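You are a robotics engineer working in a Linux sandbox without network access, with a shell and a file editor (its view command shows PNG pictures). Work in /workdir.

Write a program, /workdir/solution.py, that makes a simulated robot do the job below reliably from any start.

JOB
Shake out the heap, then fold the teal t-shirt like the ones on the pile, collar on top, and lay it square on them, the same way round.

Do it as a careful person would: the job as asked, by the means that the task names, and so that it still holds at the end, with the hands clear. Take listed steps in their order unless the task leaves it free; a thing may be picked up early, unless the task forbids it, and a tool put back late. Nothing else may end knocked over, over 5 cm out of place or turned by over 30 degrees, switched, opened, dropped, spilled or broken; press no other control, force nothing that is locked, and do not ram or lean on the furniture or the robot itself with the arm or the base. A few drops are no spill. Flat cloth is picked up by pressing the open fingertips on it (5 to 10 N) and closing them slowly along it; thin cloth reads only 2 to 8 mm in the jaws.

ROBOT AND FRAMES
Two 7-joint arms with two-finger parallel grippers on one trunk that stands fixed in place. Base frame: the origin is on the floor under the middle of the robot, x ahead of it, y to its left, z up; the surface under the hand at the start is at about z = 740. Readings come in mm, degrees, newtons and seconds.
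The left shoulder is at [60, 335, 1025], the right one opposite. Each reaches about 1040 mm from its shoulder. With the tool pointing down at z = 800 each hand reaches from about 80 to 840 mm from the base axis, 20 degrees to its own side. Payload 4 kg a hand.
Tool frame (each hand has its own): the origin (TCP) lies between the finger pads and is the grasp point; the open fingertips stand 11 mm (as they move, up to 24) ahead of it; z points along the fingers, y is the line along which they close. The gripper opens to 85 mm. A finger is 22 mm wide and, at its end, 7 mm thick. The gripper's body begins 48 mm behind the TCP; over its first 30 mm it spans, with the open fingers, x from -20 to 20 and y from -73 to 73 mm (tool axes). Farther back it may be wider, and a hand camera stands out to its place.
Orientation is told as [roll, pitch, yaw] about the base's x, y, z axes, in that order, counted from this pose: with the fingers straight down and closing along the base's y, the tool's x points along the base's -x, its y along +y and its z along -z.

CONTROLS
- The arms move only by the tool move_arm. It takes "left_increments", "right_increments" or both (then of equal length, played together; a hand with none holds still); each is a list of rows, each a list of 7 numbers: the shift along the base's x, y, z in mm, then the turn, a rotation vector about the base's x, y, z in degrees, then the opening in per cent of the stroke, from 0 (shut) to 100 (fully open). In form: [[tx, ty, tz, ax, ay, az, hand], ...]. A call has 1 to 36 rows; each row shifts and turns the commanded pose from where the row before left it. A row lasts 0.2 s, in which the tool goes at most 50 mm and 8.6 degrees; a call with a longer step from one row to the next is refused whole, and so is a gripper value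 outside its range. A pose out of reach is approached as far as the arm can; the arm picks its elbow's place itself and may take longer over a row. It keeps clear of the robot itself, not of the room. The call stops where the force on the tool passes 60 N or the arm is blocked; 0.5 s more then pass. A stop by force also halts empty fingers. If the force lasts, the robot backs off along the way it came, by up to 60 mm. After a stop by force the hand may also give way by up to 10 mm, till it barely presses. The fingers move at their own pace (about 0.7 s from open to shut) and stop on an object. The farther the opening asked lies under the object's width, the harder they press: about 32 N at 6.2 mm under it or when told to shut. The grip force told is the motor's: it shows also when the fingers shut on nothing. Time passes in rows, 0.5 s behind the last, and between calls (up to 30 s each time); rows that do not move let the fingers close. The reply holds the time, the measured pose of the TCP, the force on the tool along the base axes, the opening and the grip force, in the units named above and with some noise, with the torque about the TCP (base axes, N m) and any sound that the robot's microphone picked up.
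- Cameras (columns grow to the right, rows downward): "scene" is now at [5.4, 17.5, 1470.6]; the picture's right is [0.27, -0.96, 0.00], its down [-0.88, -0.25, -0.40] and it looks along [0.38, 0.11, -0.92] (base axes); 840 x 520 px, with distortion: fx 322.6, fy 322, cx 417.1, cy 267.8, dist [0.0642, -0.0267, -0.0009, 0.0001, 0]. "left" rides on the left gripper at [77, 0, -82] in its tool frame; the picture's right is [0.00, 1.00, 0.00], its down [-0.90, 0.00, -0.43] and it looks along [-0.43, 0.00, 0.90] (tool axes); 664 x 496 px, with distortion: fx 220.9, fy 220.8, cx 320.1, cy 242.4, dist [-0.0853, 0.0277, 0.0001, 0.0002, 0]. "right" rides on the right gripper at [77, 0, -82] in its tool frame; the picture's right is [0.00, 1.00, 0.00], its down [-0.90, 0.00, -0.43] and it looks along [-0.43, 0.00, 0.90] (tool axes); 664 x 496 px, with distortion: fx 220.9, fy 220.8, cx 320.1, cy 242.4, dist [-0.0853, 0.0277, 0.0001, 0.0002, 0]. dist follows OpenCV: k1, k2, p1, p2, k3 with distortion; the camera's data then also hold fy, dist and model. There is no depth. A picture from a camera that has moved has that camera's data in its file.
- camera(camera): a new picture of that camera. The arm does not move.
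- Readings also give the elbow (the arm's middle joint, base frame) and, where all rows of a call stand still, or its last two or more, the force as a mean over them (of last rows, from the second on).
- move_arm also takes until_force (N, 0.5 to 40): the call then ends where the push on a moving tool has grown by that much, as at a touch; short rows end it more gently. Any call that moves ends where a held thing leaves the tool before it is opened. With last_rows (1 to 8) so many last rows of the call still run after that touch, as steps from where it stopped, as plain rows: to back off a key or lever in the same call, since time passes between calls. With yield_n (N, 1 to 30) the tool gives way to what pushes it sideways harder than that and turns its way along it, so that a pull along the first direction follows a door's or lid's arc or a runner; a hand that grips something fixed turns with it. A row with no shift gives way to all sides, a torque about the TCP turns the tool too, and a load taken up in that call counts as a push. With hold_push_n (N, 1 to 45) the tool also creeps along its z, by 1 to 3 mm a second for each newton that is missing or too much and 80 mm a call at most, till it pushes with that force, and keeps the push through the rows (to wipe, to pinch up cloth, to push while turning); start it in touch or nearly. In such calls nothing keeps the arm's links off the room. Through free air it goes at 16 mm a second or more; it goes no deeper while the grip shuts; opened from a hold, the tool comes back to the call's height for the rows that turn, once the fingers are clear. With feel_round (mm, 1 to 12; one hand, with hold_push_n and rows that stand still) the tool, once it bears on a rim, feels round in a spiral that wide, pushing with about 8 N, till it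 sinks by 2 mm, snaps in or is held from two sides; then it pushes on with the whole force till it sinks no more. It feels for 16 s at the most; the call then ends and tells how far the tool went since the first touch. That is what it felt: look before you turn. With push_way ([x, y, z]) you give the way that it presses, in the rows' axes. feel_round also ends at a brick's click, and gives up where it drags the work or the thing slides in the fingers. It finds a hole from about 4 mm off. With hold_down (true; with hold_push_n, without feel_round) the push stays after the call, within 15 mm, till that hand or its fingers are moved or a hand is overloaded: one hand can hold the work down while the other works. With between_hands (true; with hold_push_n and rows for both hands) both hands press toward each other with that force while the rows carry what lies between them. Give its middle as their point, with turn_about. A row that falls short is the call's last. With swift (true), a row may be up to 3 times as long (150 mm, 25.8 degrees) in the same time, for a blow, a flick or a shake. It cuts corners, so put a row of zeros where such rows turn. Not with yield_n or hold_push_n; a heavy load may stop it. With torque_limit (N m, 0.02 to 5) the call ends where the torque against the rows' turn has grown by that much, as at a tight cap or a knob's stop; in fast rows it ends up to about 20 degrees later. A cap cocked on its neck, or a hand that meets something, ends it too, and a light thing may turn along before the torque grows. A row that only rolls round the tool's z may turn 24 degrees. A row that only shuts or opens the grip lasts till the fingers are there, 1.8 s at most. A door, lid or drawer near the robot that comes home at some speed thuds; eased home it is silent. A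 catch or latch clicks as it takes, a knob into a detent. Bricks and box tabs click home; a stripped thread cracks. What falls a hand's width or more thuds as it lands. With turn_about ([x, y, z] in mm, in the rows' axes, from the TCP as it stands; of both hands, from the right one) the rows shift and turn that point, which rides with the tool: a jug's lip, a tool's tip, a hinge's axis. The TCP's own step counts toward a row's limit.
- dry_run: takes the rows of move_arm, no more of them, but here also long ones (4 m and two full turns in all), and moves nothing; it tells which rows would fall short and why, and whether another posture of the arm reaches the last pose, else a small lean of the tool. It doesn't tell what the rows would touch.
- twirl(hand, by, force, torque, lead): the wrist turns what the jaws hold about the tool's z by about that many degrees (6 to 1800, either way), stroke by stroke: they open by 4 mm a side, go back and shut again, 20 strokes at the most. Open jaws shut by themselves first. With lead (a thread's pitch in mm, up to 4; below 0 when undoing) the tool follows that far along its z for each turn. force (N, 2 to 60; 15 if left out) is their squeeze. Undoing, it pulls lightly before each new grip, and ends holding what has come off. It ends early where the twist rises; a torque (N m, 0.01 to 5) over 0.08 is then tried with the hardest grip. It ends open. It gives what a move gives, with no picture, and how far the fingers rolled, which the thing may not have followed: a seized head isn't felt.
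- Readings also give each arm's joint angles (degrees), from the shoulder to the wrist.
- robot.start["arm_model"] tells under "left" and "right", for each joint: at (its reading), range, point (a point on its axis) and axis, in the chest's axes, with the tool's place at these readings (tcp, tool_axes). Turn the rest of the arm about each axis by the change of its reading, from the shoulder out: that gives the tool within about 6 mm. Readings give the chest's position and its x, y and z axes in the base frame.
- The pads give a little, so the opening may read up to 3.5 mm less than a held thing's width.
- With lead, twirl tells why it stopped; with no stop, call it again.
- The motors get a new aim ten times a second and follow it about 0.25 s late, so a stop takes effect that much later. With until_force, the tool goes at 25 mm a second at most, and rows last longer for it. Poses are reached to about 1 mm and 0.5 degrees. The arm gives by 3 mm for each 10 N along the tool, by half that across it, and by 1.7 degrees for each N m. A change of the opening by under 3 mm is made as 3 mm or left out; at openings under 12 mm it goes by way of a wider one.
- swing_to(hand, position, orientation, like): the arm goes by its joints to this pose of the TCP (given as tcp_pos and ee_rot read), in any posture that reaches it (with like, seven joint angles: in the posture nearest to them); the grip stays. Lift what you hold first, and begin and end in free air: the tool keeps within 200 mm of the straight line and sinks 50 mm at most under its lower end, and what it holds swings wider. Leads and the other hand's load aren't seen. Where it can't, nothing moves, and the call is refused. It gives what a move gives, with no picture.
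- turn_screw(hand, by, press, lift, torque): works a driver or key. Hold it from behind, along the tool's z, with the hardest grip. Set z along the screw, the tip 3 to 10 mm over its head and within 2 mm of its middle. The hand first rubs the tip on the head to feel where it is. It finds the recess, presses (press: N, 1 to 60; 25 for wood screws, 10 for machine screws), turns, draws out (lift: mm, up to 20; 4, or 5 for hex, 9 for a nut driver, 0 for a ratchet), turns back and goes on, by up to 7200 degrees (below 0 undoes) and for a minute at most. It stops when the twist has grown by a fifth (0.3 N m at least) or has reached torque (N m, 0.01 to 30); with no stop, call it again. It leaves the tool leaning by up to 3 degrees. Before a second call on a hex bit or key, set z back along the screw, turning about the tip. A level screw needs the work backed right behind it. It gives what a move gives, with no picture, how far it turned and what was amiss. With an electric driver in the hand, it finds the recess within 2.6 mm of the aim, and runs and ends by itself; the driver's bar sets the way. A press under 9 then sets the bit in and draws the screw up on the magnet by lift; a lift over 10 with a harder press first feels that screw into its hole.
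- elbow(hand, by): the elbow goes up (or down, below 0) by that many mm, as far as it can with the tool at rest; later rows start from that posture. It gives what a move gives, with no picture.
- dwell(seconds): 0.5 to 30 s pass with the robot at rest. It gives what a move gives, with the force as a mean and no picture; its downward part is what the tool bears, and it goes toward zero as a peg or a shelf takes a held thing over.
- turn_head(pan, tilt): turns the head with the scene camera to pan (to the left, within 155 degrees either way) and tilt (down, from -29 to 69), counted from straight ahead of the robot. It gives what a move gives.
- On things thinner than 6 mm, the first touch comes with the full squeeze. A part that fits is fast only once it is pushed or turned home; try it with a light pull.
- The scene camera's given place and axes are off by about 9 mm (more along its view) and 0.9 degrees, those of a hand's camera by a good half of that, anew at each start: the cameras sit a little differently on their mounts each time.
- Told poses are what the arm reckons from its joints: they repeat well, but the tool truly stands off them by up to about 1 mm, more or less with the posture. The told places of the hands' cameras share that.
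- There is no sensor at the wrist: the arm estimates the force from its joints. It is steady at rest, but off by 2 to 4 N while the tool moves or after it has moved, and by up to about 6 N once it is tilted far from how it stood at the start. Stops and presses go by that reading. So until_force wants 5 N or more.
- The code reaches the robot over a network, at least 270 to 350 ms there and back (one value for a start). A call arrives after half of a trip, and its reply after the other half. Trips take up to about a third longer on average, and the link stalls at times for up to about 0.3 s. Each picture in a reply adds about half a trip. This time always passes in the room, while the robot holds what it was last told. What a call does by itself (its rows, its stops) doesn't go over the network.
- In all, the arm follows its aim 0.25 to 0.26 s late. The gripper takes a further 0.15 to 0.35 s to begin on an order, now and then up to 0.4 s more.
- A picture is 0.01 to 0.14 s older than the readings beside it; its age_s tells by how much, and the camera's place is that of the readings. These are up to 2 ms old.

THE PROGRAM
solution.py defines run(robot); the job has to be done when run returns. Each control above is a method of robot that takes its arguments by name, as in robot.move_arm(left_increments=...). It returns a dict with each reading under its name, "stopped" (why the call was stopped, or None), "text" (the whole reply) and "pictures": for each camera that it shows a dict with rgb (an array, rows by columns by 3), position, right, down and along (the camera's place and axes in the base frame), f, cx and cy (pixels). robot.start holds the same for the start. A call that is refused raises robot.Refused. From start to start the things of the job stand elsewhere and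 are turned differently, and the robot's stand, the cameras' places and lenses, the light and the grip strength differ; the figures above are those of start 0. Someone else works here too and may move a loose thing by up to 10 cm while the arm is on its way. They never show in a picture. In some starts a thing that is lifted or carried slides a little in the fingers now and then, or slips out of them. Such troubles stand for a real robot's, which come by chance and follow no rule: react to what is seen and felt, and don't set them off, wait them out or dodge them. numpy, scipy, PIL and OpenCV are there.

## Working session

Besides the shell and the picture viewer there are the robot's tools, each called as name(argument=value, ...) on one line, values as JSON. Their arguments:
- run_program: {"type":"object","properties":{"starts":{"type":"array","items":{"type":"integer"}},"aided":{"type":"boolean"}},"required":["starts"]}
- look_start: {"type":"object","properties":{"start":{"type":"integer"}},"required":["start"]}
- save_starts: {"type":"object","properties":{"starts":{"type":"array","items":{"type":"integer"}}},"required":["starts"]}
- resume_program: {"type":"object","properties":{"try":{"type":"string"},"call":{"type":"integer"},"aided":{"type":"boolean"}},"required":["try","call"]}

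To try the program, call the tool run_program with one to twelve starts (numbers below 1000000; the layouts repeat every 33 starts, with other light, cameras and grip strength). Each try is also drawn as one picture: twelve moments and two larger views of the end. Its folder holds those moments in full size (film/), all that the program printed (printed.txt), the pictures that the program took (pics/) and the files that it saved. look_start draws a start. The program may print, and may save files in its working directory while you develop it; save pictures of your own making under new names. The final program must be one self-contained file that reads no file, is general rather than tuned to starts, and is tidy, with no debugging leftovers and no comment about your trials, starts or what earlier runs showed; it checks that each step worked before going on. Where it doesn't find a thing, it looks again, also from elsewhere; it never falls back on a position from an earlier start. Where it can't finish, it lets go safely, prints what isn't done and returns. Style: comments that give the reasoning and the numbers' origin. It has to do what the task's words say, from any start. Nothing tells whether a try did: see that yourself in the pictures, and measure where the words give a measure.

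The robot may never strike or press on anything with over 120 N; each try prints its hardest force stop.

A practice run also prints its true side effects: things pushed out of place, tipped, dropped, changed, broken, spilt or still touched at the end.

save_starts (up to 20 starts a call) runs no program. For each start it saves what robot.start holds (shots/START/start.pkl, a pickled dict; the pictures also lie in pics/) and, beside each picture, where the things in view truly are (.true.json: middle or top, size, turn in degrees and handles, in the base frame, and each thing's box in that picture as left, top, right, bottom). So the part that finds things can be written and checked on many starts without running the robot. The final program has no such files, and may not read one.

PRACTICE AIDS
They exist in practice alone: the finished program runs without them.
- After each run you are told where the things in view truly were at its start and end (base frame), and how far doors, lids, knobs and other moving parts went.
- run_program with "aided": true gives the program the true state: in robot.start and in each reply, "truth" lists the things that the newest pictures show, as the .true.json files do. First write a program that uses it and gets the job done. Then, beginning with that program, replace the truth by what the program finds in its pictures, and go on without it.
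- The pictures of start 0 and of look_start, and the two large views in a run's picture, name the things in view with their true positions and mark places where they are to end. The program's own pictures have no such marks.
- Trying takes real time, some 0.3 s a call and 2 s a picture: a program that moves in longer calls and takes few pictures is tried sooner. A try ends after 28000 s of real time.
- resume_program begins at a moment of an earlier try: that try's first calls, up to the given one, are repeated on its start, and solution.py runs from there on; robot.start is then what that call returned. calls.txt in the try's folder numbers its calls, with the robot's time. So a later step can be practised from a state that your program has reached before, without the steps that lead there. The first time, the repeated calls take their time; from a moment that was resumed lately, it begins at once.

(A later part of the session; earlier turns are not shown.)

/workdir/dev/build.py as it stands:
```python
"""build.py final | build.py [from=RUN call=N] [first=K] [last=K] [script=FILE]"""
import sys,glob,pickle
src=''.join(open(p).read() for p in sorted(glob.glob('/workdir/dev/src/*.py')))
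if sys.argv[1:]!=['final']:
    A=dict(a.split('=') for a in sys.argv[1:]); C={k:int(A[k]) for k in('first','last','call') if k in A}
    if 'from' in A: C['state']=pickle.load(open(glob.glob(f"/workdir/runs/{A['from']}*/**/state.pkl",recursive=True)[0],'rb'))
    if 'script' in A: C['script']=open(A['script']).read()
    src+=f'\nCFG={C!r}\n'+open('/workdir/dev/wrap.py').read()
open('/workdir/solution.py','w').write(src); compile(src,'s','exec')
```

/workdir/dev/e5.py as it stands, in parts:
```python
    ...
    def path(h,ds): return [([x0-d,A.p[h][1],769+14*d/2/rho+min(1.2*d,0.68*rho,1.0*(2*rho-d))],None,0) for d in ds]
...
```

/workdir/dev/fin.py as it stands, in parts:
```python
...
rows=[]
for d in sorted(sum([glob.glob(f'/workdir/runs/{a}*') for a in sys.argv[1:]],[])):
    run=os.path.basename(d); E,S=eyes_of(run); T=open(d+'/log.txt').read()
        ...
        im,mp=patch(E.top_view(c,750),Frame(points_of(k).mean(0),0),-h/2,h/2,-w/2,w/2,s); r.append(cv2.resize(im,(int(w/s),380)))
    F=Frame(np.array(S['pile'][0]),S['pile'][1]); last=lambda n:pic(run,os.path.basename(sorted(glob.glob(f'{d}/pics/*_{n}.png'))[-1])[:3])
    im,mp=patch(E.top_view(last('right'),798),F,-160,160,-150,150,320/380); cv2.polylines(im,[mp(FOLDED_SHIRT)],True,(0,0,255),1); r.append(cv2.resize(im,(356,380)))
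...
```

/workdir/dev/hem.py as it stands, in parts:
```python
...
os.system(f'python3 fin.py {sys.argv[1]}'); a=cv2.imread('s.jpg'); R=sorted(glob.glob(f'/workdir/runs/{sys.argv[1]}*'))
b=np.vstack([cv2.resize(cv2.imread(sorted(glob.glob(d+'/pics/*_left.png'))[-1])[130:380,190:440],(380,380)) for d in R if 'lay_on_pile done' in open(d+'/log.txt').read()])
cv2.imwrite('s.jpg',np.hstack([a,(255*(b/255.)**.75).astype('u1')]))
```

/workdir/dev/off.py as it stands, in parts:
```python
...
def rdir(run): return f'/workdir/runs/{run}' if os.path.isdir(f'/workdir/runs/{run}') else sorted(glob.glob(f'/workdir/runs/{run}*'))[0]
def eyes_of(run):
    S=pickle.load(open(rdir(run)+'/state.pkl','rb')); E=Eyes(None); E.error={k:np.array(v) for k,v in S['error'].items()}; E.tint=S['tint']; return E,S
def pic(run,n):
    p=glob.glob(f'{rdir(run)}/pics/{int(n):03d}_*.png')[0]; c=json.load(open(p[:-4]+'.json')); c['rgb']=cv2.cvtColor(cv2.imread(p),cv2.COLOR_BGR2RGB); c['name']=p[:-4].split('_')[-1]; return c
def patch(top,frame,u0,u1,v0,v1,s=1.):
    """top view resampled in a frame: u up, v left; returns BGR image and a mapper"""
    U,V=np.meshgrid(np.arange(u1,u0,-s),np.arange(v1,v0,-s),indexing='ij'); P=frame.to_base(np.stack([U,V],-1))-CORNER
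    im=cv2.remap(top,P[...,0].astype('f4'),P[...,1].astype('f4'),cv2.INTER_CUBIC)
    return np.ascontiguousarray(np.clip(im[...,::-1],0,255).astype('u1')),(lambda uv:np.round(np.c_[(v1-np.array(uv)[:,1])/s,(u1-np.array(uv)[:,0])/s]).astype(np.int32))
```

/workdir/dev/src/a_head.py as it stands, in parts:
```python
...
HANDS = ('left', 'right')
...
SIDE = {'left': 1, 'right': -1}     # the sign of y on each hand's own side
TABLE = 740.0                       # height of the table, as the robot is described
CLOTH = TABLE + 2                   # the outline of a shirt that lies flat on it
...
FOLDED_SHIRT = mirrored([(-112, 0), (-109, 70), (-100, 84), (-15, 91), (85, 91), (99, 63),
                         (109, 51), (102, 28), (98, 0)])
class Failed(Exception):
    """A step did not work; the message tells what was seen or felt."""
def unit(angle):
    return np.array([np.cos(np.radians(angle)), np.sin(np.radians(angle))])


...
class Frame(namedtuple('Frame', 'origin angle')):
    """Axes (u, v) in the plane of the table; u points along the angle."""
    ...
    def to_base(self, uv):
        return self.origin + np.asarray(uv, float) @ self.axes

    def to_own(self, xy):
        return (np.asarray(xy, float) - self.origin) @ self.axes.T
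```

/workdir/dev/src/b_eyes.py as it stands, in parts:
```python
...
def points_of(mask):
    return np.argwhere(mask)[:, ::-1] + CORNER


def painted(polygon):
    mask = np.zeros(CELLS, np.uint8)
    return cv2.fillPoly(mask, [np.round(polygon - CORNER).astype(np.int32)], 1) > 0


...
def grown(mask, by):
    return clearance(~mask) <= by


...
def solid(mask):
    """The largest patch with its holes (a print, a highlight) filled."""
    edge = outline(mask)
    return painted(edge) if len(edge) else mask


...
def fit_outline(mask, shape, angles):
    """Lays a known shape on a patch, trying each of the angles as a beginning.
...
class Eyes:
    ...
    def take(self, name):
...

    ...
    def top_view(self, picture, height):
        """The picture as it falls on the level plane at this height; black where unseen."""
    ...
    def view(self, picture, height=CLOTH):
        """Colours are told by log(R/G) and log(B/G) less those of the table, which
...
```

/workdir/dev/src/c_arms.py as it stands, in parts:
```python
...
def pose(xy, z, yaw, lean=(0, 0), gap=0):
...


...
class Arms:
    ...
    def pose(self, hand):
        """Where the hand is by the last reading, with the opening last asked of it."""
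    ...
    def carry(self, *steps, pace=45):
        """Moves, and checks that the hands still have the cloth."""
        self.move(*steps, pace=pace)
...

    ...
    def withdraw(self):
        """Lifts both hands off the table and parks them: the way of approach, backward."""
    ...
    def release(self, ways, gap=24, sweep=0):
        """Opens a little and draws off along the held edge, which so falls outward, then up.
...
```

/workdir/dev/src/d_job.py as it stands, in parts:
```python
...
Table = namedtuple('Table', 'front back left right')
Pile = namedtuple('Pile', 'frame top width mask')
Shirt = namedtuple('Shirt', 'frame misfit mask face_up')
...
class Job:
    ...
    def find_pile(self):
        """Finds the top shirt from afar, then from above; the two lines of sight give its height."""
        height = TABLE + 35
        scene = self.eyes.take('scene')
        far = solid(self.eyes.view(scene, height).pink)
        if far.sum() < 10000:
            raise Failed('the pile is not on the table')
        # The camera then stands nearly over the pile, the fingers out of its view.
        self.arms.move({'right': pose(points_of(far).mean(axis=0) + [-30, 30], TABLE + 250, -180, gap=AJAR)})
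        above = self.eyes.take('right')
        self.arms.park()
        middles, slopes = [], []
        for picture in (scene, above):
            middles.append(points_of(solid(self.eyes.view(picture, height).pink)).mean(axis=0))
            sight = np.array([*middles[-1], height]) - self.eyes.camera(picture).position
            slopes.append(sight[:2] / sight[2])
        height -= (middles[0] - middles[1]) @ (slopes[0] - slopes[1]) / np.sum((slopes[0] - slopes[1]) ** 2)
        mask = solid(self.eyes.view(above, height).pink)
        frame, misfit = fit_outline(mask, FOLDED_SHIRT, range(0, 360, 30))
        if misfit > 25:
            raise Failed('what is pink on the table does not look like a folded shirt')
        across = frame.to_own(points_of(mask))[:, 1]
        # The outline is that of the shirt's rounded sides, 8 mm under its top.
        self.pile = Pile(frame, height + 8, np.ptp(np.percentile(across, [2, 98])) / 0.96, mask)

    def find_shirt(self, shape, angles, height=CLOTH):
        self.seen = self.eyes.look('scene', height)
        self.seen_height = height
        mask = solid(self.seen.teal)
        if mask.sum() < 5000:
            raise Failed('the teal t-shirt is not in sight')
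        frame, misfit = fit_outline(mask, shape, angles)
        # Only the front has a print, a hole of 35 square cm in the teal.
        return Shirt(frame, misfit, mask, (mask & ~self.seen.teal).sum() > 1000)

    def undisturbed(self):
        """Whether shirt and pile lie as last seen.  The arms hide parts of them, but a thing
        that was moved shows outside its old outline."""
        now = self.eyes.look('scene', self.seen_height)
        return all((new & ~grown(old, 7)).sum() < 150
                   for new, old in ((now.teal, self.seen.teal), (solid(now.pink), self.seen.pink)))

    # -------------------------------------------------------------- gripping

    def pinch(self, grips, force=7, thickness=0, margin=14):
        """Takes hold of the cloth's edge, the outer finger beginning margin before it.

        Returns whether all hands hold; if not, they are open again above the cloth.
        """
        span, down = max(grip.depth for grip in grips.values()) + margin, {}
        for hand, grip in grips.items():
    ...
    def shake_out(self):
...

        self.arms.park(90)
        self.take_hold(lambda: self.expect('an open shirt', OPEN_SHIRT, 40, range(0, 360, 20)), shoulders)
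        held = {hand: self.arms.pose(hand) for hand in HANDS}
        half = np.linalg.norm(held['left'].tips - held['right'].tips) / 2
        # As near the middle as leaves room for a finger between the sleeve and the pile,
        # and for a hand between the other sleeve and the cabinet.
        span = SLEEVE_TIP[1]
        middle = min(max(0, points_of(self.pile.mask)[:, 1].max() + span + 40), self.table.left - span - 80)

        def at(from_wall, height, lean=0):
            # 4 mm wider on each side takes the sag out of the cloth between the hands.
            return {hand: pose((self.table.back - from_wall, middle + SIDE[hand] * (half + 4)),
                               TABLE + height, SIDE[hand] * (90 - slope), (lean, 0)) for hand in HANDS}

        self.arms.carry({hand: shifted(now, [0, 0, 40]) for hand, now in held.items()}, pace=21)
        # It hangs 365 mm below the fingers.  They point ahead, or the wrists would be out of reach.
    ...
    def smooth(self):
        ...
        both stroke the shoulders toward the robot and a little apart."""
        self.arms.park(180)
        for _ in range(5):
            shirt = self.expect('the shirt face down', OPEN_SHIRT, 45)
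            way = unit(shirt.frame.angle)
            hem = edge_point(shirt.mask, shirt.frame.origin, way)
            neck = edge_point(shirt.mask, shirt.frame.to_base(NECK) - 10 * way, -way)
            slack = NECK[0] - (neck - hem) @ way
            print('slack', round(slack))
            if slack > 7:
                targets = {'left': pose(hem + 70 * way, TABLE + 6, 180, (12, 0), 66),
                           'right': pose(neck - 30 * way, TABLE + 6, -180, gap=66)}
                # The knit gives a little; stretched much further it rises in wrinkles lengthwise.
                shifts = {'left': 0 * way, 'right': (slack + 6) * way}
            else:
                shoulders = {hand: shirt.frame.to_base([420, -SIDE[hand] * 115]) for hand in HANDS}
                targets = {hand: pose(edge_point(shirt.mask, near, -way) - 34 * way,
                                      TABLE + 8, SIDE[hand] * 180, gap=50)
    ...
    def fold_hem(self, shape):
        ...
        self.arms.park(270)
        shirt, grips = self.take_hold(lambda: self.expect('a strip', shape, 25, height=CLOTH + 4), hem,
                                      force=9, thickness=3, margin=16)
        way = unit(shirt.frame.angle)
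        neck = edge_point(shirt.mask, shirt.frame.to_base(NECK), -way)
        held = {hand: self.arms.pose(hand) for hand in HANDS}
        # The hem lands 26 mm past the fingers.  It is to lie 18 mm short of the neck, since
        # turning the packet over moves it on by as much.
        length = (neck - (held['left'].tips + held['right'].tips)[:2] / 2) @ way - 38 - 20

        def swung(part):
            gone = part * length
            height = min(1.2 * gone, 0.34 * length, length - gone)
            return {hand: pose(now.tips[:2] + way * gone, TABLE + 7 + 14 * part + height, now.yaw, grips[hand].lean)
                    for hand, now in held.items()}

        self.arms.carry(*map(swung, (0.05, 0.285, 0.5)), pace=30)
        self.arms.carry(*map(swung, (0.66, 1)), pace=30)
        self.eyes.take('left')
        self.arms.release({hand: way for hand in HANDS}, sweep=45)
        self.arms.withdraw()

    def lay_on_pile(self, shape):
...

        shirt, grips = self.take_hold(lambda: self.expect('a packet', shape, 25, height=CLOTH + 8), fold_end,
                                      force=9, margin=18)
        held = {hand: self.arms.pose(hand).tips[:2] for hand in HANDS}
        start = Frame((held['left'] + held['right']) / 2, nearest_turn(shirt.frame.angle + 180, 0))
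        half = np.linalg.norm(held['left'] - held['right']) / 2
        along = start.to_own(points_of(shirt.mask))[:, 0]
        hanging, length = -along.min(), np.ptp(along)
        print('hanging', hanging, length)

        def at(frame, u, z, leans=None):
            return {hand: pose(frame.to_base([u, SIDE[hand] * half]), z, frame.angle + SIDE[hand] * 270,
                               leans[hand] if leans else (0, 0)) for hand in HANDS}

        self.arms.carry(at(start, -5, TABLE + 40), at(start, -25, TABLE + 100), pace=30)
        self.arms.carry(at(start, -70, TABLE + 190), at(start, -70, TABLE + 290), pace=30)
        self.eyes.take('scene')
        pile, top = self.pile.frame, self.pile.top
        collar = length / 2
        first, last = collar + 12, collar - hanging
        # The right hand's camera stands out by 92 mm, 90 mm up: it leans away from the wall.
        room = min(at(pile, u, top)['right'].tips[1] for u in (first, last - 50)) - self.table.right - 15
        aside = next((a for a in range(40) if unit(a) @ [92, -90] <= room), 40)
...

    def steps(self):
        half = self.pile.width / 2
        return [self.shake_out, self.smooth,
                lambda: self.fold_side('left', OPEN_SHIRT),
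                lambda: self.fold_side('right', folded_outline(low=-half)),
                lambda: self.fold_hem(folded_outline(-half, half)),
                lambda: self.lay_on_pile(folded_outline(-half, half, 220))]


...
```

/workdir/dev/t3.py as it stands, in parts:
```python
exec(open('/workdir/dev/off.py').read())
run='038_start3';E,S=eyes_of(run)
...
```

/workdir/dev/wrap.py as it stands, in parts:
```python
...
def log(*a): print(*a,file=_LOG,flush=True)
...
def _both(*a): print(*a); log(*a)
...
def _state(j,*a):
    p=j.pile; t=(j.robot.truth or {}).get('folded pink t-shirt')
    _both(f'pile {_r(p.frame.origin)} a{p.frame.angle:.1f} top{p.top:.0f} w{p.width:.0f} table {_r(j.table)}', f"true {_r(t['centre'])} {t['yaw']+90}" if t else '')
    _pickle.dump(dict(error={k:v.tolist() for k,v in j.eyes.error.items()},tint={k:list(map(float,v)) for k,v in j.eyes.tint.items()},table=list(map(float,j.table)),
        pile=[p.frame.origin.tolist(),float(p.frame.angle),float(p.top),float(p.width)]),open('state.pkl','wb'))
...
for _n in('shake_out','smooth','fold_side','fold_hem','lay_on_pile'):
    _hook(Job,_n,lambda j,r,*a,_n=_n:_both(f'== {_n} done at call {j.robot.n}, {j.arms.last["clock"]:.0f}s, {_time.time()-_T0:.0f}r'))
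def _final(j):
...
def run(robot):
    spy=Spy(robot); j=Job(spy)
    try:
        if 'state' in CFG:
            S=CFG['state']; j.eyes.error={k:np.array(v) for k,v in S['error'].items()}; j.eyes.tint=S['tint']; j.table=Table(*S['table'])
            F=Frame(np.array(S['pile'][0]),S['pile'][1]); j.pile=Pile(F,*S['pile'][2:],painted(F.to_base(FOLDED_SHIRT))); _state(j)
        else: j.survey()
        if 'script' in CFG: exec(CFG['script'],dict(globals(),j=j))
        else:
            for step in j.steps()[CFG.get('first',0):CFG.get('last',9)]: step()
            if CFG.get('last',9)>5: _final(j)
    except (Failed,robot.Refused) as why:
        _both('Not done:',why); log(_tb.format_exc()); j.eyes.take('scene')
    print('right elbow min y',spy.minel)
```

View /workdir/dev/s.jpg

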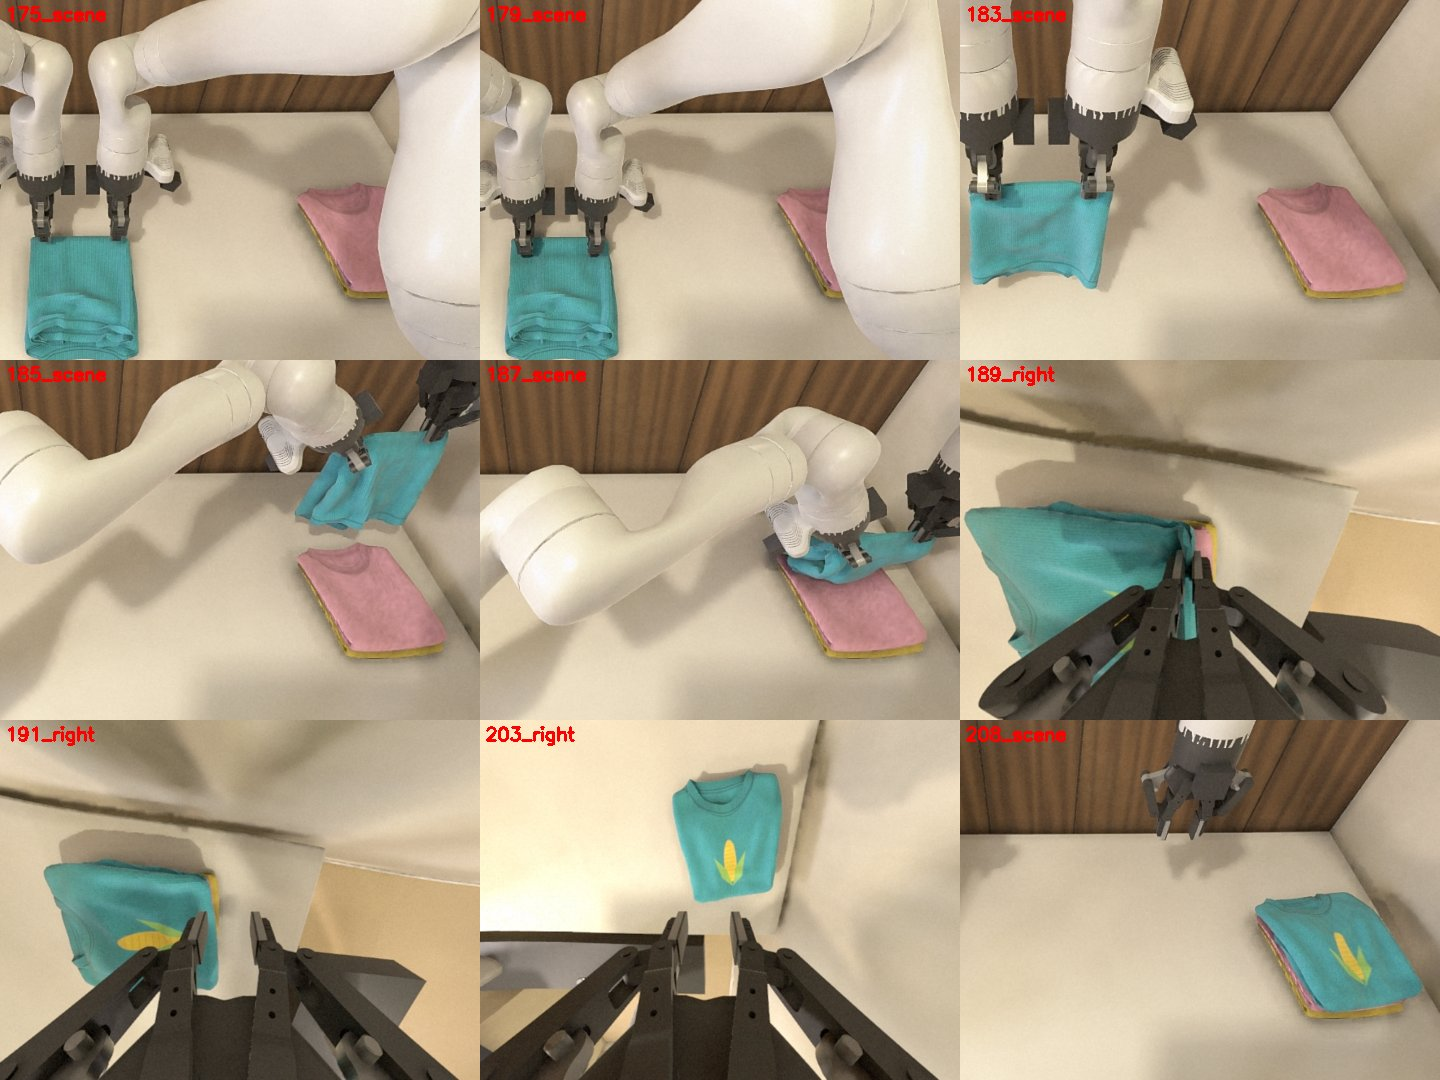

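```bash
cd /workdir/dev; cat > end.py <<'E'
"""end.py RUNGLOB... : the end from the right camera (pile outline red) and from the scene camera"""
exec(open('/workdir/dev/off.py').read())
import re
ims=[]
for d in sum([sorted(glob.glob(f'/workdir/runs/{a}*')) for a in sys.argv[1:]],[]):
    run=os.path.basename(d); T=open(d+'/log.txt').read()
    if 'lay_on_pile done' not in T: print(run,'not done'); continue
    E,S=eyes_of(run); r=[]
    F=Frame(np.array(S['pile'][0]),S['pile'][1]); last=lambda n:pic(run,os.path.basename(sorted(glob.glob(f'{d}/pics/*_{n}.png'))[-1])[:3])
    k=solid(E.view(last('right'),798).teal); uv=F.to_own(points_of(k)); (cx,cy),(a,b),t=cv2.minAreaRect(uv.astype('f4'))
    if t>45: a,b,t=b,a,t-90
    print(f'{run:16s} u {uv[:,0].min():.0f}..{uv[:,0].max():.0f} v {uv[:,1].min():.0f}..{uv[:,1].max():.0f} rect {a:.0f}x{b:.0f} turn {t:.1f} fill {k.sum()/a/b:.2f}',re.findall(r'neck .*',T)[-1:] )
    im,mp=patch(E.top_view(last('right'),798),F,-150,150,-140,140,1.); cv2.polylines(im,[mp(FOLDED_SHIRT)],True,(0,0,255),1); r.append(im)
    im,mp=patch(E.top_view(last('scene'),785),F,-150,150,-150,130,1.); r.append(im)
    im=(255*(np.hstack(r)/255.)**.75).astype('u1'); cv2.putText(im,run,(5,16),0,.55,(0,0,255),2); ims.append(im)
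n=2 if len(ims)<5 else 3
if len(ims)==1:n=1
while len(ims)%n: ims.append(ims[0]*0)
cv2.imwrite('/workdir/dev/s.jpg',np.vstack([np.hstack(ims[i:i+n]) for i in range(0,len(ims),n)]),[1,88])
E
python3 end.py 039 038_start4; grep -A2 'carry<lay' ../runs/039_start4/log.txt | grep '^    ' | cut -c1-110
```

```text
039_start4       u -119..119 v -107..92 rect 238x200 turn 0.7 fill 0.90 ['neck [588, -505, 782] c [467, -527, 795] top 817.0 open 0.3']
038_start4       u -113..115 v -92..106 rect 217x188 turn -10.8 fill 0.89 ['neck [568, -512, 787] c [464, -521, 795] top 820.0 open 0.25']
    l p[416, 62, 858] r[0, 0, -90] f[0, 2, 1] gap6.8 gf21 j[38, 31, 1, 102, -1, 47, -126] el[237, 200, 1384] 
    r p[415, -61, 857] r[0, 1, 90] f[2, -1, 0] gap5.5 gf28 j[42, 32, 7, 102, -5, 47, -122] el[228, -185, 1383]
    l p[372, 61, 1052] r[0, 0, -90] f[-1, 2, 0] gap6.8 gf21 j[42, 14, 2, 88, 0, 77, -130] el[142, 263, 1432] 
    r p[373, -60, 1052] r[0, 0, 90] f[2, 0, 0] gap5.5 gf29 j[47, 15, 8, 88, -2, 77, -128] el[137, -255, 1432]
    l p[594, -427, 1017] r[24, -48, -93] f[1, 1, 0] gap6.5 gf21 j[52, 61, 0, 33, -13, 34, -144] el[290, 42, 12
    r p[620, -556, 1025] r[1, 10, 98] f[1, 2, 2] gap5.5 gf29 j[-8, 41, 21, 53, -4, 84, -58] el[333, -375, 1342
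    l p[477, -444, 916] r[10, -36, -85] f[0, 2, 2] gap6.5 gf21 j[61, 65, 4, 33, -12, 45, -153] el[252, 1, 1204
    r p[498, -573, 920] r[2, 10, 99] f[3, -1, 1] gap5.5 gf29 j[-10, 31, 22, 92, -2, 54, -52] el[272, -371, 138
    l p[378, -463, 821] r[4, -30, -83] f[3, 2, 5] gap6.8 gf21 j[67, 70, 3, 34, -10, 46, -160] el[218, -33, 116
    r p[398, -589, 820] r[1, 10, 99] f[1, 0, 2] gap5.5 gf28 j[-17, 32, 20, 115, -4, 29, -44] el[272, -402, 138
```

View /workdir/dev/s.jpg

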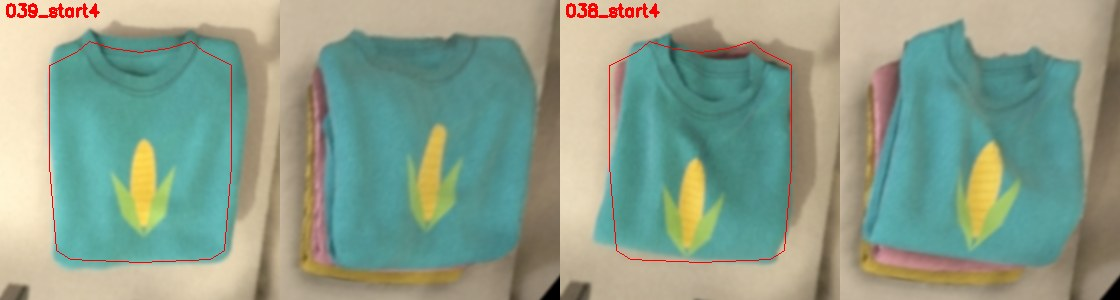

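```bash
cd /workdir/dev; python3 build.py from=038_start18 call=155 first=5
```

```text
(no output)
```

resume_program(try="038_start18", call=155, aided=true)

```text
start 18: the program ran to its end; ended at 322 s after 34 calls; force stops 0; side effects: none; picture: runs/040_start18/film.png
truly, at the start (base frame, mm): teal t-shirt middle [491.0, -68.0, 742.0], its own corners (two of the hem, then the upper outer ends) [[248.0, 82.0, 742.0], [272.0, -250.0, 742.0], [624.0, -311.0, 743.0], [588.0, 192.0, 743.0]], the middle of its top edge [693.0, -53.0, 742.0], 100% lying open; folded pink t-shirt middle [362.0, -480.0, 771.0], turned -88.0 degrees; folded yellow t-shirt middle [361.0, -488.0, 750.0], turned -91.0 degrees
truly, at the end (base frame, mm): teal t-shirt middle [350.0, -483.0, 794.0], its own corners (two of the hem, then the upper outer ends) [[419.0, -456.0, 787.0], [424.0, -542.0, 792.0], [403.0, -442.0, 797.0], [404.0, -517.0, 799.0]], the middle of its top edge [473.0, -477.0, 783.0], 30% lying open; folded pink t-shirt middle [361.0, -480.0, 771.0], turned -88.0 degrees
pile [362, -481] a2.9 top777 w179 table [203, 826, 355, -684] 
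hanging 208.76127703319165 241.11912206327875
== lay_on_pile done at call 179, 308s, 713r
right elbow min y -419.0
```

```bash
cd /workdir/dev; python3 build.py from=038_start1/ call=142 first=5 || echo fail; grep -c . ../solution.py; grep '^CFG' ../solution.py | grep -o "'pile'.*"
```

```text
fail
770
'pile': [[362.0540164312999, -480.71128962718615], 2.9105952726681608, 776.8612578476495, 179.2253301458005]}}Traceback (most recent call last):
  File "/workdir/dev/build.py", line 6, in <module>
    if 'from' in A: C['state']=pickle.load(open(glob.glob(f"/workdir/runs/{A['from']}*/**/state.pkl",recursive=True)[0],'rb'))
                                                ~~~~~~~~~~~~~~~~~~~~~~~~~~~~~~~~~~~~~~~~~~~~~~~~~~~~~~~~~~~~~~~~~~~~^^^
IndexError: list index out of range
```

```bash
cd /workdir/dev; sed -i 's#glob.glob(f"/workdir/runs/{A\[.from.\]}\*/\*\*/state.pkl",recursive=True)\[0\]#f"/workdir/runs/{A[chr(102)+chr(114)+chr(111)+chr(109)]}/state.pkl"#' build.py; grep state build.py; python3 end.py 040 038_start18
```

```text
    if 'from' in A: C['state']=pickle.load(open(f"/workdir/runs/{A[chr(102)+chr(114)+chr(111)+chr(109)]}/state.pkl",'rb'))
040_start18      u -117..117 v -97..94 rect 232x191 turn -1.1 fill 0.94 ['neck [473, -477, 783] c [350, -483, 794] top 812.0 open 0.3']
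038_start18      u -105..113 v -93..101 rect 209x195 turn -4.2 fill 0.91 ['neck [458, -483, 783] c [357, -479, 795] top 825.0 open 0.26']
```

View /workdir/dev/s.jpg

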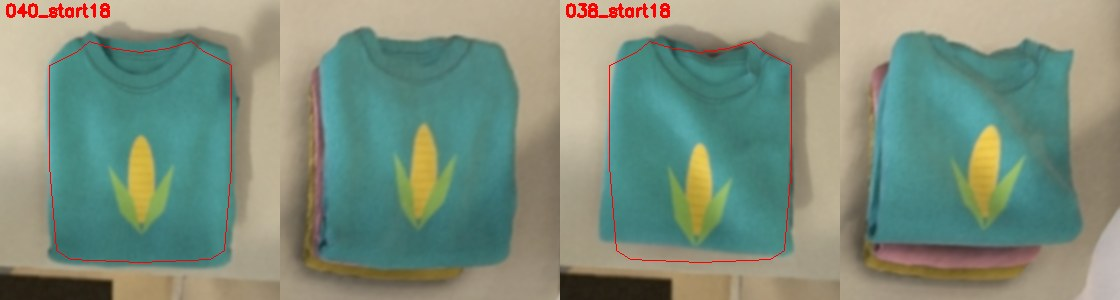

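```bash
cd /workdir/dev; cat > t3.py <<'E'
exec(open('/workdir/dev/off.py').read())
import re
for run in ['034_start0','034_start1','034_start25','034_start30','038_start1','038_start18','038_start3','038_start4']:
    E,S=eyes_of(run); d=rdir(run); T=open(d+'/log.txt').read()
    tr=re.findall(r'true \[(.*?)\] (\S+)',T)[0]; tr=np.array(eval(tr[0]))[:2],float(tr[1])
    F=Frame(np.array(S['pile'][0]),S['pile'][1]); old=grown(painted(F.to_base(FOLDED_SHIRT)),14)
    cams=[l for l in T.split('\n') if re.match(r'#\d+ .* camera .* scene',l)]
    fs=sorted(glob.glob(d+'/pics/*_scene.png'))[-len(cams):]
    out=[];fit=None
    for l,f in list(zip(cams,fs))[2:-1]:
        m=solid(E.view(pic(run,os.path.basename(f)[:3]),S['pile'][2]-8).pink); out.append((int(m.sum()/1000),int((m&~old).sum())))
        if fit is None: fit=fit_outline(m,FOLDED_SHIRT,[F.angle])
    print(run,'above',np.round(F.origin-tr[0]),round(F.angle-tr[1],1),'scene',np.round(fit[0].origin-tr[0]),round(fit[0].angle-tr[1],1),round(fit[1]),out)
E
python3 t3.py
```

```text
034_start0 above [-0.  2.] 0.8 scene [-2. -2.] 0.2 4 [(37, 0), (37, 0), (37, 0), (37, 0), (37, 0), (27, 0), (37, 0), (37, 0), (35, 0), (37, 0), (31, 0), (37, 0), (37, 0), (17, 0), (14, 0), (37, 0), (26, 0), (23, 0), (37, 0), (10, 0), (9, 0)]
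034_start1 above [ 0. -1.] 0.9 scene [-1. -3.] 0.6 6 [(37, 0), (37, 0), (37, 0), (37, 0), (28, 0)]
034_start25 above [2. 0.] 1.4 scene [ 1. -2.] 0.9 5 [(37, 0), (37, 0), (34, 0), (37, 0), (19, 0), (0, 0), (37, 0), (36, 0), (21, 0), (37, 0), (37, 0), (37, 0), (37, 0), (33, 0), (28, 0), (37, 0), (2, 0), (0, 0), (37, 0), (21, 0), (5, 0)]
034_start30 above [ 0. -2.] 0.9 scene [-0. -5.] 0.5 4 [(37, 0), (37, 0), (37, 0), (37, 0), (37, 0), (37, 0), (37, 0), (23, 0), (27, 0), (37, 0), (33, 0), (33, 0), (37, 0), (31, 0), (26, 0), (37, 0), (37, 0), (33, 0)]
038_start1 above [-0. -1.] 1.0 scene [-1. -2.] 0.7 6 [(37, 0), (37, 0), (37, 0), (37, 0), (37, 0), (38, 0), (37, 0), (37, 0), (37, 0), (37, 0), (25, 0), (23, 0), (37, 0), (31, 0), (25, 0), (37, 0), (0, 0), (0, 0)]
038_start18 above [ 0. -1.] 0.9 scene [-0. -1.] 0.7 5 [(37, 0), (34, 0), (31, 0), (37, 0), (21, 0), (6, 0), (37, 0), (36, 0), (25, 0), (37, 0), (23, 0), (30, 0), (37, 0), (37, 0), (37, 0), (37, 0), (10, 0), (5, 0), (37, 0), (29, 0), (7, 0)]
038_start3 above [-0.  1.] 1.0 scene [-4.  1.] 0.6 18 [(35, 0), (35, 0), (35, 0), (35, 0), (36, 0), (35, 0), (36, 0), (35, 0), (36, 0), (35, 0), (36, 0), (35, 0), (36, 0)]
038_start4 above [-1. -1.] 0.3 scene [-3. -4.] -0.3 4 [(37, 0), (37, 0), (36, 0), (37, 0), (37, 0), (31, 0), (37, 0), (37, 0), (37, 0), (37, 0), (33, 0), (29, 0), (37, 0), (1, 0), (0, 0), (37, 0), (0, 0), (0, 0)]
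```

```bash
cd /workdir/dev; python3 - <<'E'
p='src/d_job.py'; s=open(p).read()
def rep(a,b):
    global s
    assert s.count(a)==1,(a,s.count(a)); s=s.replace(a,b)
rep("Pile = namedtuple('Pile', 'frame top width mask')","Pile = namedtuple('Pile', 'frame top width')")
rep(" / 0.96, mask)"," / 0.96)")
a=s.index('    def find_shirt'); b=s.index('    # -------------------------------------------------------------- gripping')
s=s[:a]+'''    def pile_stands(self, picture):
        """Whether the pile is where it was.  Arms may hide a part of it, but if it was moved it
        shows outside its old outline, beyond the 14 mm that its sides take up in this view."""
        pink = solid(self.eyes.view(picture, self.pile.top - 8).pink)
        if (pink & ~grown(painted(self.pile.frame.to_base(FOLDED_SHIRT)), 14)).sum() < 300:
            return True
        frame, misfit = fit_outline(pink, FOLDED_SHIRT, self.pile.frame.angle + np.arange(-60, 61, 20))
        if misfit < 25:
            print('The pile was moved.')
            self.pile = self.pile._replace(frame=frame)
        return False

    def find_shirt(self, shape, angles, height=CLOTH):
        picture = self.eyes.take('scene')
        self.pile_stands(picture)
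        teal = self.eyes.view(picture, height).teal
        self.seen, mask = (teal, height), solid(teal)
        if mask.sum() < 5000:
            raise Failed('the teal t-shirt is not in sight')
        frame, misfit = fit_outline(mask, shape, angles)
        # Only the front has a print, a hole of 35 square cm in the teal.
        return Shirt(frame, misfit, mask, (mask & ~teal).sum() > 1000)

    def undisturbed(self):
        """Whether the shirt, as far as the arms leave it in view, still lies as last seen."""
        picture, (before, height) = self.eyes.take('scene'), self.seen
        strayed = self.eyes.view(picture, height).teal & ~grown(before, 7)
        return strayed.sum() < 150 and self.pile_stands(picture)

'''+s[b:]
rep("points_of(self.pile.mask)[:, 1].max()","self.pile.frame.to_base(FOLDED_SHIRT)[:, 1].max()")
rep("            print('slack', round(slack))\n","")
rep("        self.eyes.take('left')\n","")
rep("@ way - 38 - 20","@ way - 38 - 8")
rep("        print('hanging', hanging, length)\n","")
a=s.index("        self.arms.carry(at(start, -5, TABLE + 40)"); b=s.index('    def steps')
s=s[:a]+'''        def over_pile(part, height):
            """The hands after this part of their way along the pile.  The collar is set down
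            12 mm too far and drawn home, so that it trails and does not curl under."""
            u = length / 2 + 12 - part * (hanging + 12)
            # The right hand's camera stands out by 92 mm, 90 mm up: it leans away from the wall.
            room = min(self.pile.frame.to_base([end, -half])[1] for end in (130, -140)) - self.table.right - 15
            aside = next((a for a in range(40) if unit(a) @ [92, -90] <= room), 40)
            return at(self.pile.frame, u, self.pile.top + height, (0, -aside))

        self.arms.carry(at(start, -5, TABLE + 40), at(start, -25, TABLE + 100), pace=30)
        self.arms.carry(at(start, -70, TABLE + 190), pace=30)
        for _ in range(4):
            # From here the whole pile is in view.
            self.arms.carry(at(start, -70, TABLE + 290), pace=30)
            self.pile_stands(self.eyes.take('scene'))
            self.arms.carry(over_pile(-0.05, hanging + 50), over_pile(-0.05, hanging + 20), pace=35)
            if self.pile_stands(self.eyes.take('scene')):
                break
        else:
            raise Failed('the pile does not stay in one place')
        self.arms.carry(over_pile(0.1, hanging - 16), over_pile(0.525, 0.6 * hanging), pace=20)
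        self.arms.carry(over_pile(0.875, 48), over_pile(1, 20), pace=20)
        self.arms.release({hand: -unit(self.pile.frame.angle) for hand in HANDS}, gap=36, sweep=30)
        self.arms.withdraw()

'''+s[b:]
rep('''        def at(frame, u, z, leans=None):
            return {hand: pose(frame.to_base([u, SIDE[hand] * half]), z, frame.angle + SIDE[hand] * 270,
                               leans[hand] if leans else (0, 0)) for hand in HANDS}
''','''        def at(frame, u, z, lean=(0, 0)):
            return {hand: pose(frame.to_base([u, SIDE[hand] * half]), z, frame.angle + SIDE[hand] * 270, lean)
                    for hand in HANDS}
''')
open(p,'w').write(s)
p='wrap.py'; s=open(p).read()
rep("Pile(F,*S['pile'][2:],painted(F.to_base(FOLDED_SHIRT)))","Pile(F,*S['pile'][2:])")
rep("lambda j,r,*a,_n=_n:_both(","lambda j,r,*a,_n=_n:log(")
rep("    print('right elbow min y',spy.minel)","    log('right elbow min y',spy.minel)")
rep("_both(f'pile","log(f'pile")
open(p,'w').write(s)
E
python3 build.py
```

```text
(no output)
```

run_program(starts=[2,3,5,6,7,8,9,10,11,25,12,13], aided=true)

```text
start 2: the program ran to its end; ended at 334 s after 185 calls; force stops 0; side effects: none; picture: runs/041_start2/film.png
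truly, at the start (base frame, mm): teal t-shirt middle [461.0, 45.0, 742.0], its own corners (two of the hem, then the upper outer ends) [[220.0, 198.0, 742.0], [240.0, -135.0, 742.0], [591.0, -200.0, 743.0], [560.0, 304.0, 743.0]], the middle of its top edge [664.0, 57.0, 742.0], 100% lying open; folded pink t-shirt middle [535.0, -407.0, 771.0], turned -103.0 degrees; folded yellow t-shirt middle [531.0, -417.0, 750.0], turned -105.0 degrees
truly, at the end (base frame, mm): teal t-shirt middle [521.0, -409.0, 795.0], its own corners (two of the hem, then the upper outer ends) [[604.0, -389.0, 794.0], [588.0, -495.0, 784.0], [572.0, -389.0, 792.0], [556.0, -456.0, 807.0]], the middle of its top edge [629.0, -432.0, 783.0], 29% lying open; folded pink t-shirt middle [535.0, -407.0, 771.0], turned -103.0 degrees; folded yellow t-shirt middle [531.0, -417.0, 750.0], turned -105.0 degrees

start 3: the program ran to its end; ended at 320 s after 186 calls; force stops 0; side effects: none; picture: runs/041_start3/film.png
truly, at the start (base frame, mm): teal t-shirt middle [503.0, -10.0, 742.0], its own corners (two of the hem, then the upper outer ends) [[275.0, 161.0, 742.0], [268.0, -172.0, 742.0], [612.0, -264.0, 743.0], [622.0, 240.0, 743.0]], the middle of its top edge [706.0, -14.0, 742.0], 100% lying open; folded pink t-shirt middle [441.0, -406.0, 771.0], turned -101.0 degrees; folded yellow t-shirt middle [438.0, -417.0, 750.0], turned -104.0 degrees
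truly, at the end (base frame, mm): teal t-shirt middle [429.0, -409.0, 794.0], its own corners (two of the hem, then the upper outer ends) [[522.0, -385.0, 792.0], [495.0, -479.0, 786.0], [489.0, -381.0, 797.0], [455.0, -457.0, 796.0]], the middle of its top edge [544.0, -430.0, 783.0], 29% lying open; folded pink t-shirt middle [441.0, -406.0, 771.0], turned -101.0 degrees; folded yellow t-shirt middle [438.0, -417.0, 750.0], turned -104.0 degrees

start 5: the program ran to its end; ended at 319 s after 186 calls; force stops 0; side effects: none; picture: runs/041_start5/film.png
truly, at the start (base frame, mm): teal t-shirt middle [476.0, 11.0, 742.0], its own corners (two of the hem, then the upper outer ends) [[225.0, 146.0, 742.0], [268.0, -185.0, 742.0], [623.0, -224.0, 743.0], [557.0, 276.0, 743.0]], the middle of its top edge [677.0, 37.0, 742.0], 100% lying open; folded pink t-shirt middle [418.0, -393.0, 771.0], turned -80.0 degrees; folded yellow t-shirt middle [420.0, -395.0, 750.0], turned -82.0 degrees
truly, at the end (base frame, mm): teal t-shirt middle [411.0, -391.0, 794.0], its own corners (two of the hem, then the upper outer ends) [[482.0, -322.0, 789.0], [498.0, -413.0, 787.0], [450.0, -344.0, 793.0], [463.0, -405.0, 804.0]], the middle of its top edge [526.0, -369.0, 783.0], 30% lying open; folded pink t-shirt middle [418.0, -393.0, 771.0], turned -80.0 degrees; folded yellow t-shirt middle [420.0, -395.0, 750.0], turned -82.0 degrees

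start 6: the program ran to its end; ended at 297 s after 170 calls; force stops 0; side effects: none; picture: runs/041_start6/film.png
truly, at the start (base frame, mm): teal t-shirt middle [498.0, -27.0, 742.0], its own corners (two of the hem, then the upper outer ends) [[271.0, 145.0, 742.0], [262.0, -187.0, 742.0], [606.0, -282.0, 743.0], [619.0, 222.0, 743.0]], the middle of its top edge [701.0, -32.0, 742.0], 100% lying open; folded pink t-shirt middle [410.0, -454.0, 771.0], turned -100.0 degrees; folded yellow t-shirt middle [407.0, -467.0, 750.0], turned -102.0 degrees
truly, at the end (base frame, mm): teal t-shirt middle [404.0, -454.0, 795.0], its own corners (two of the hem, then the upper outer ends) [[493.0, -420.0, 787.0], [470.0, -525.0, 792.0], [442.0, -419.0, 798.0], [441.0, -500.0, 808.0]], the middle of its top edge [518.0, -476.0, 783.0], 29% lying open; folded pink t-shirt middle [410.0, -454.0, 771.0], turned -100.0 degrees; folded yellow t-shirt middle [407.0, -467.0, 750.0], turned -102.0 degrees

start 7: the program ran to its end; ended at 315 s after 171 calls; force stops 0; side effects: none; picture: runs/041_start7/film.png
truly, at the start (base frame, mm): teal t-shirt middle [486.0, -26.0, 742.0], its own corners (two of the hem, then the upper outer ends) [[257.0, 143.0, 742.0], [253.0, -190.0, 742.0], [598.0, -280.0, 743.0], [604.0, 225.0, 743.0]], the middle of its top edge [689.0, -29.0, 742.0], 100% lying open; folded pink t-shirt middle [424.0, -418.0, 771.0], turned -101.0 degrees; folded yellow t-shirt middle [420.0, -430.0, 750.0], turned -103.0 degrees
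truly, at the end (base frame, mm): teal t-shirt middle [406.0, -421.0, 793.0], its own corners (two of the hem, then the upper outer ends) [[492.0, -393.0, 798.0], [490.0, -510.0, 785.0], [458.0, -394.0, 796.0], [438.0, -459.0, 794.0]], the middle of its top edge [514.0, -440.0, 783.0], 29% lying open; folded pink t-shirt middle [424.0, -418.0, 771.0], turned -101.0 degrees; folded yellow t-shirt middle [420.0, -430.0, 750.0], turned -103.0 degrees

start 8: the program ran to its end; ended at 298 s after 172 calls; force stops 0; side effects: none; picture: runs/041_start8/film.png
truly, at the start (base frame, mm): teal t-shirt middle [462.0, 22.0, 742.0], its own corners (two of the hem, then the upper outer ends) [[241.0, 202.0, 742.0], [221.0, -131.0, 742.0], [562.0, -237.0, 743.0], [591.0, 267.0, 743.0]], the middle of its top edge [665.0, 10.0, 742.0], 100% lying open; folded pink t-shirt middle [479.0, -423.0, 771.0], turned -90.0 degrees; folded yellow t-shirt middle [478.0, -433.0, 750.0], turned -93.0 degrees
truly, at the end (base frame, mm): teal t-shirt middle [473.0, -429.0, 794.0], its own corners (two of the hem, then the upper outer ends) [[567.0, -367.0, 785.0], [564.0, -470.0, 786.0], [518.0, -383.0, 791.0], [503.0, -477.0, 801.0]], the middle of its top edge [589.0, -434.0, 783.0], 29% lying open; folded pink t-shirt middle [479.0, -423.0, 771.0], turned -90.0 degrees; folded yellow t-shirt middle [478.0, -433.0, 750.0], turned -93.0 degrees

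start 9: the program ran to its end; ended at 328 s after 187 calls; force stops 0; side effects: none; picture: runs/041_start9/film.png
truly, at the start (base frame, mm): teal t-shirt middle [487.0, 18.0, 742.0], its own corners (two of the hem, then the upper outer ends) [[227.0, 134.0, 742.0], [294.0, -192.0, 742.0], [650.0, -206.0, 743.0], [548.0, 288.0, 743.0]], the middle of its top edge [686.0, 59.0, 742.0], 100% lying open; folded pink t-shirt middle [417.0, -378.0, 771.0], turned -75.0 degrees; folded yellow t-shirt middle [419.0, -381.0, 750.0], turned -77.0 degrees
truly, at the end (base frame, mm): teal t-shirt middle [406.0, -377.0, 794.0], its own corners (two of the hem, then the upper outer ends) [[479.0, -302.0, 786.0], [490.0, -407.0, 799.0], [438.0, -327.0, 787.0], [449.0, -414.0, 805.0]], the middle of its top edge [512.0, -339.0, 783.0], 29% lying open; folded pink t-shirt middle [417.0, -378.0, 771.0], turned -75.0 degrees; folded yellow t-shirt middle [419.0, -381.0, 750.0], turned -77.0 degrees

start 10: the program ran to its end; ended at 317 s after 170 calls; force stops 0; side effects: none; picture: runs/041_start10/film.png
truly, at the start (base frame, mm): teal t-shirt middle [497.0, 0.0, 742.0], its own corners (two of the hem, then the upper outer ends) [[238.0, 119.0, 742.0], [302.0, -208.0, 742.0], [658.0, -225.0, 743.0], [561.0, 270.0, 743.0]], the middle of its top edge [696.0, 39.0, 742.0], 100% lying open; folded pink t-shirt middle [428.0, -423.0, 771.0], turned -84.0 degrees; folded yellow t-shirt middle [430.0, -428.0, 750.0], turned -87.0 degrees
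truly, at the end (base frame, mm): teal t-shirt middle [421.0, -427.0, 794.0], its own corners (two of the hem, then the upper outer ends) [[493.0, -370.0, 794.0], [527.0, -473.0, 787.0], [480.0, -394.0, 795.0], [457.0, -462.0, 800.0]], the middle of its top edge [532.0, -413.0, 783.0], 30% lying open; folded pink t-shirt middle [428.0, -423.0, 771.0], turned -84.0 degrees; folded yellow t-shirt middle [430.0, -428.0, 750.0], turned -87.0 degrees

start 11: the program ran to its end; ended at 326 s after 171 calls; force stops 0; side effects: none; picture: runs/041_start11/film.png
truly, at the start (base frame, mm): teal t-shirt middle [492.0, -19.0, 742.0], its own corners (two of the hem, then the upper outer ends) [[281.0, 173.0, 742.0], [243.0, -158.0, 742.0], [577.0, -282.0, 743.0], [635.0, 219.0, 743.0]], the middle of its top edge [694.0, -42.0, 742.0], 100% lying open; folded pink t-shirt middle [565.0, -429.0, 771.0], turned -89.0 degrees; folded yellow t-shirt middle [564.0, -438.0, 750.0], turned -92.0 degrees
truly, at the end (base frame, mm): teal t-shirt middle [559.0, -433.0, 794.0], its own corners (two of the hem, then the upper outer ends) [[658.0, -361.0, 787.0], [647.0, -475.0, 796.0], [596.0, -392.0, 796.0], [592.0, -482.0, 800.0]], the middle of its top edge [673.0, -437.0, 783.0], 29% lying open; folded pink t-shirt middle [565.0, -429.0, 771.0], turned -89.0 degrees; folded yellow t-shirt middle [564.0, -438.0, 750.0], turned -92.0 degrees

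start 25: the program ran to its end; ended at 315 s after 171 calls; force stops 0; side effects: none; picture: runs/041_start25/film.png
truly, at the start (base frame, mm): teal t-shirt middle [527.0, -58.0, 742.0], its own corners (two of the hem, then the upper outer ends) [[360.0, 173.0, 742.0], [255.0, -143.0, 742.0], [555.0, -333.0, 742.0], [715.0, 145.0, 743.0]], the middle of its top edge [719.0, -122.0, 742.0], 100% lying open; folded pink t-shirt middle [504.0, -513.0, 771.0], turned -80.0 degrees; folded yellow t-shirt middle [507.0, -515.0, 750.0], turned -82.0 degrees
truly, at the end (base frame, mm): teal t-shirt middle [498.0, -523.0, 794.0], its own corners (two of the hem, then the upper outer ends) [[576.0, -445.0, 788.0], [605.0, -591.0, 784.0], [552.0, -497.0, 793.0], [539.0, -555.0, 799.0]], the middle of its top edge [607.0, -489.0, 783.0], 30% lying open; folded pink t-shirt middle [504.0, -513.0, 771.0], turned -80.0 degrees; potato middle [400.0, 620.0, 1076.0], turned 8.0 degrees

start 12: the program ran to its end; ended at 313 s after 186 calls; force stops 0; side effects: none; picture: runs/041_start12/film.png
truly, at the start (base frame, mm): teal t-shirt middle [494.0, -1.0, 742.0], its own corners (two of the hem, then the upper outer ends) [[294.0, 202.0, 742.0], [238.0, -126.0, 742.0], [565.0, -269.0, 743.0], [650.0, 228.0, 743.0]], the middle of its top edge [694.0, -35.0, 742.0], 100% lying open; folded pink t-shirt middle [463.0, -443.0, 771.0], turned -88.0 degrees; folded yellow t-shirt middle [462.0, -451.0, 750.0], turned -91.0 degrees
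truly, at the end (base frame, mm): teal t-shirt middle [454.0, -450.0, 794.0], its own corners (two of the hem, then the upper outer ends) [[542.0, -409.0, 791.0], [549.0, -481.0, 787.0], [494.0, -405.0, 805.0], [483.0, -484.0, 795.0]], the middle of its top edge [560.0, -446.0, 783.0], 28% lying open; folded pink t-shirt middle [463.0, -443.0, 771.0], turned -88.0 degrees; folded yellow t-shirt middle [462.0, -451.0, 750.0], turned -91.0 degrees

start 13: the program ran to its end; ended at 308 s after 172 calls; force stops 0; side effects: none; picture: runs/041_start13/film.png
truly, at the start (base frame, mm): teal t-shirt middle [485.0, 73.0, 742.0], its own corners (two of the hem, then the upper outer ends) [[249.0, 232.0, 742.0], [259.0, -100.0, 742.0], [608.0, -176.0, 743.0], [592.0, 329.0, 743.0]], the middle of its top edge [688.0, 79.0, 742.0], 100% lying open; folded pink t-shirt middle [451.0, -366.0, 771.0], turned -87.0 degrees; folded yellow t-shirt middle [451.0, -373.0, 750.0], turned -90.0 degrees
truly, at the end (base frame, mm): teal t-shirt middle [442.0, -364.0, 793.0], its own corners (two of the hem, then the upper outer ends) [[530.0, -276.0, 786.0], [546.0, -420.0, 786.0], [493.0, -327.0, 790.0], [484.0, -396.0, 799.0]], the middle of its top edge [551.0, -354.0, 783.0], 30% lying open; folded pink t-shirt middle [451.0, -366.0, 771.0], turned -87.0 degrees; folded yellow t-shirt middle [451.0, -373.0, 750.0], turned -90.0 degrees
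```

```bash
cd /workdir/dev; python3 end.py 041
```

```text
041_start10      u -116..115 v -109..98 rect 230x207 turn -0.4 fill 0.88 ['neck [532, -413, 783] c [421, -427, 794] top 814.0 open 0.3']
041_start11      u -111..116 v -102..97 rect 223x199 turn -2.2 fill 0.91 ['neck [673, -437, 783] c [559, -433, 794] top 814.0 open 0.29']
041_start12      u -114..112 v -101..89 rect 229x184 turn -2.2 fill 0.93 ['neck [560, -446, 783] c [454, -450, 794] top 817.0 open 0.28']
041_start13      u -117..110 v -101..108 rect 225x209 turn 3.0 fill 0.88 ['neck [551, -354, 783] c [442, -364, 793] top 811.0 open 0.3']
041_start2       u -115..107 v -105..93 rect 222x198 turn 0.0 fill 0.90 ['neck [629, -432, 783] c [521, -409, 795] top 816.0 open 0.29']
041_start25      u -118..117 v -111..93 rect 232x205 turn 2.2 fill 0.89 ['neck [607, -489, 783] c [498, -523, 794] top 813.0 open 0.3']
041_start3       u -119..113 v -104..92 rect 232x194 turn -1.2 fill 0.91 ['neck [544, -430, 783] c [429, -409, 794] top 812.0 open 0.29']
041_start5       u -114..116 v -96..107 rect 230x202 turn 1.8 fill 0.92 ['neck [526, -369, 783] c [411, -391, 794] top 811.0 open 0.3']
041_start6       u -113..117 v -101..99 rect 228x200 turn -1.1 fill 0.91 ['neck [518, -476, 783] c [404, -454, 795] top 815.0 open 0.29']
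041_start7       u -121..105 v -107..91 rect 225x199 turn 0.1 fill 0.91 ['neck [514, -440, 783] c [406, -421, 793] top 812.0 open 0.29']
041_start8       u -113..115 v -106..94 rect 226x200 turn -1.1 fill 0.90 ['neck [589, -434, 783] c [473, -429, 794] top 816.0 open 0.29']
041_start9       u -116..116 v -91..101 rect 229x191 turn 2.7 fill 0.91 ['neck [512, -339, 783] c [406, -377, 794] top 815.0 open 0.29']
```

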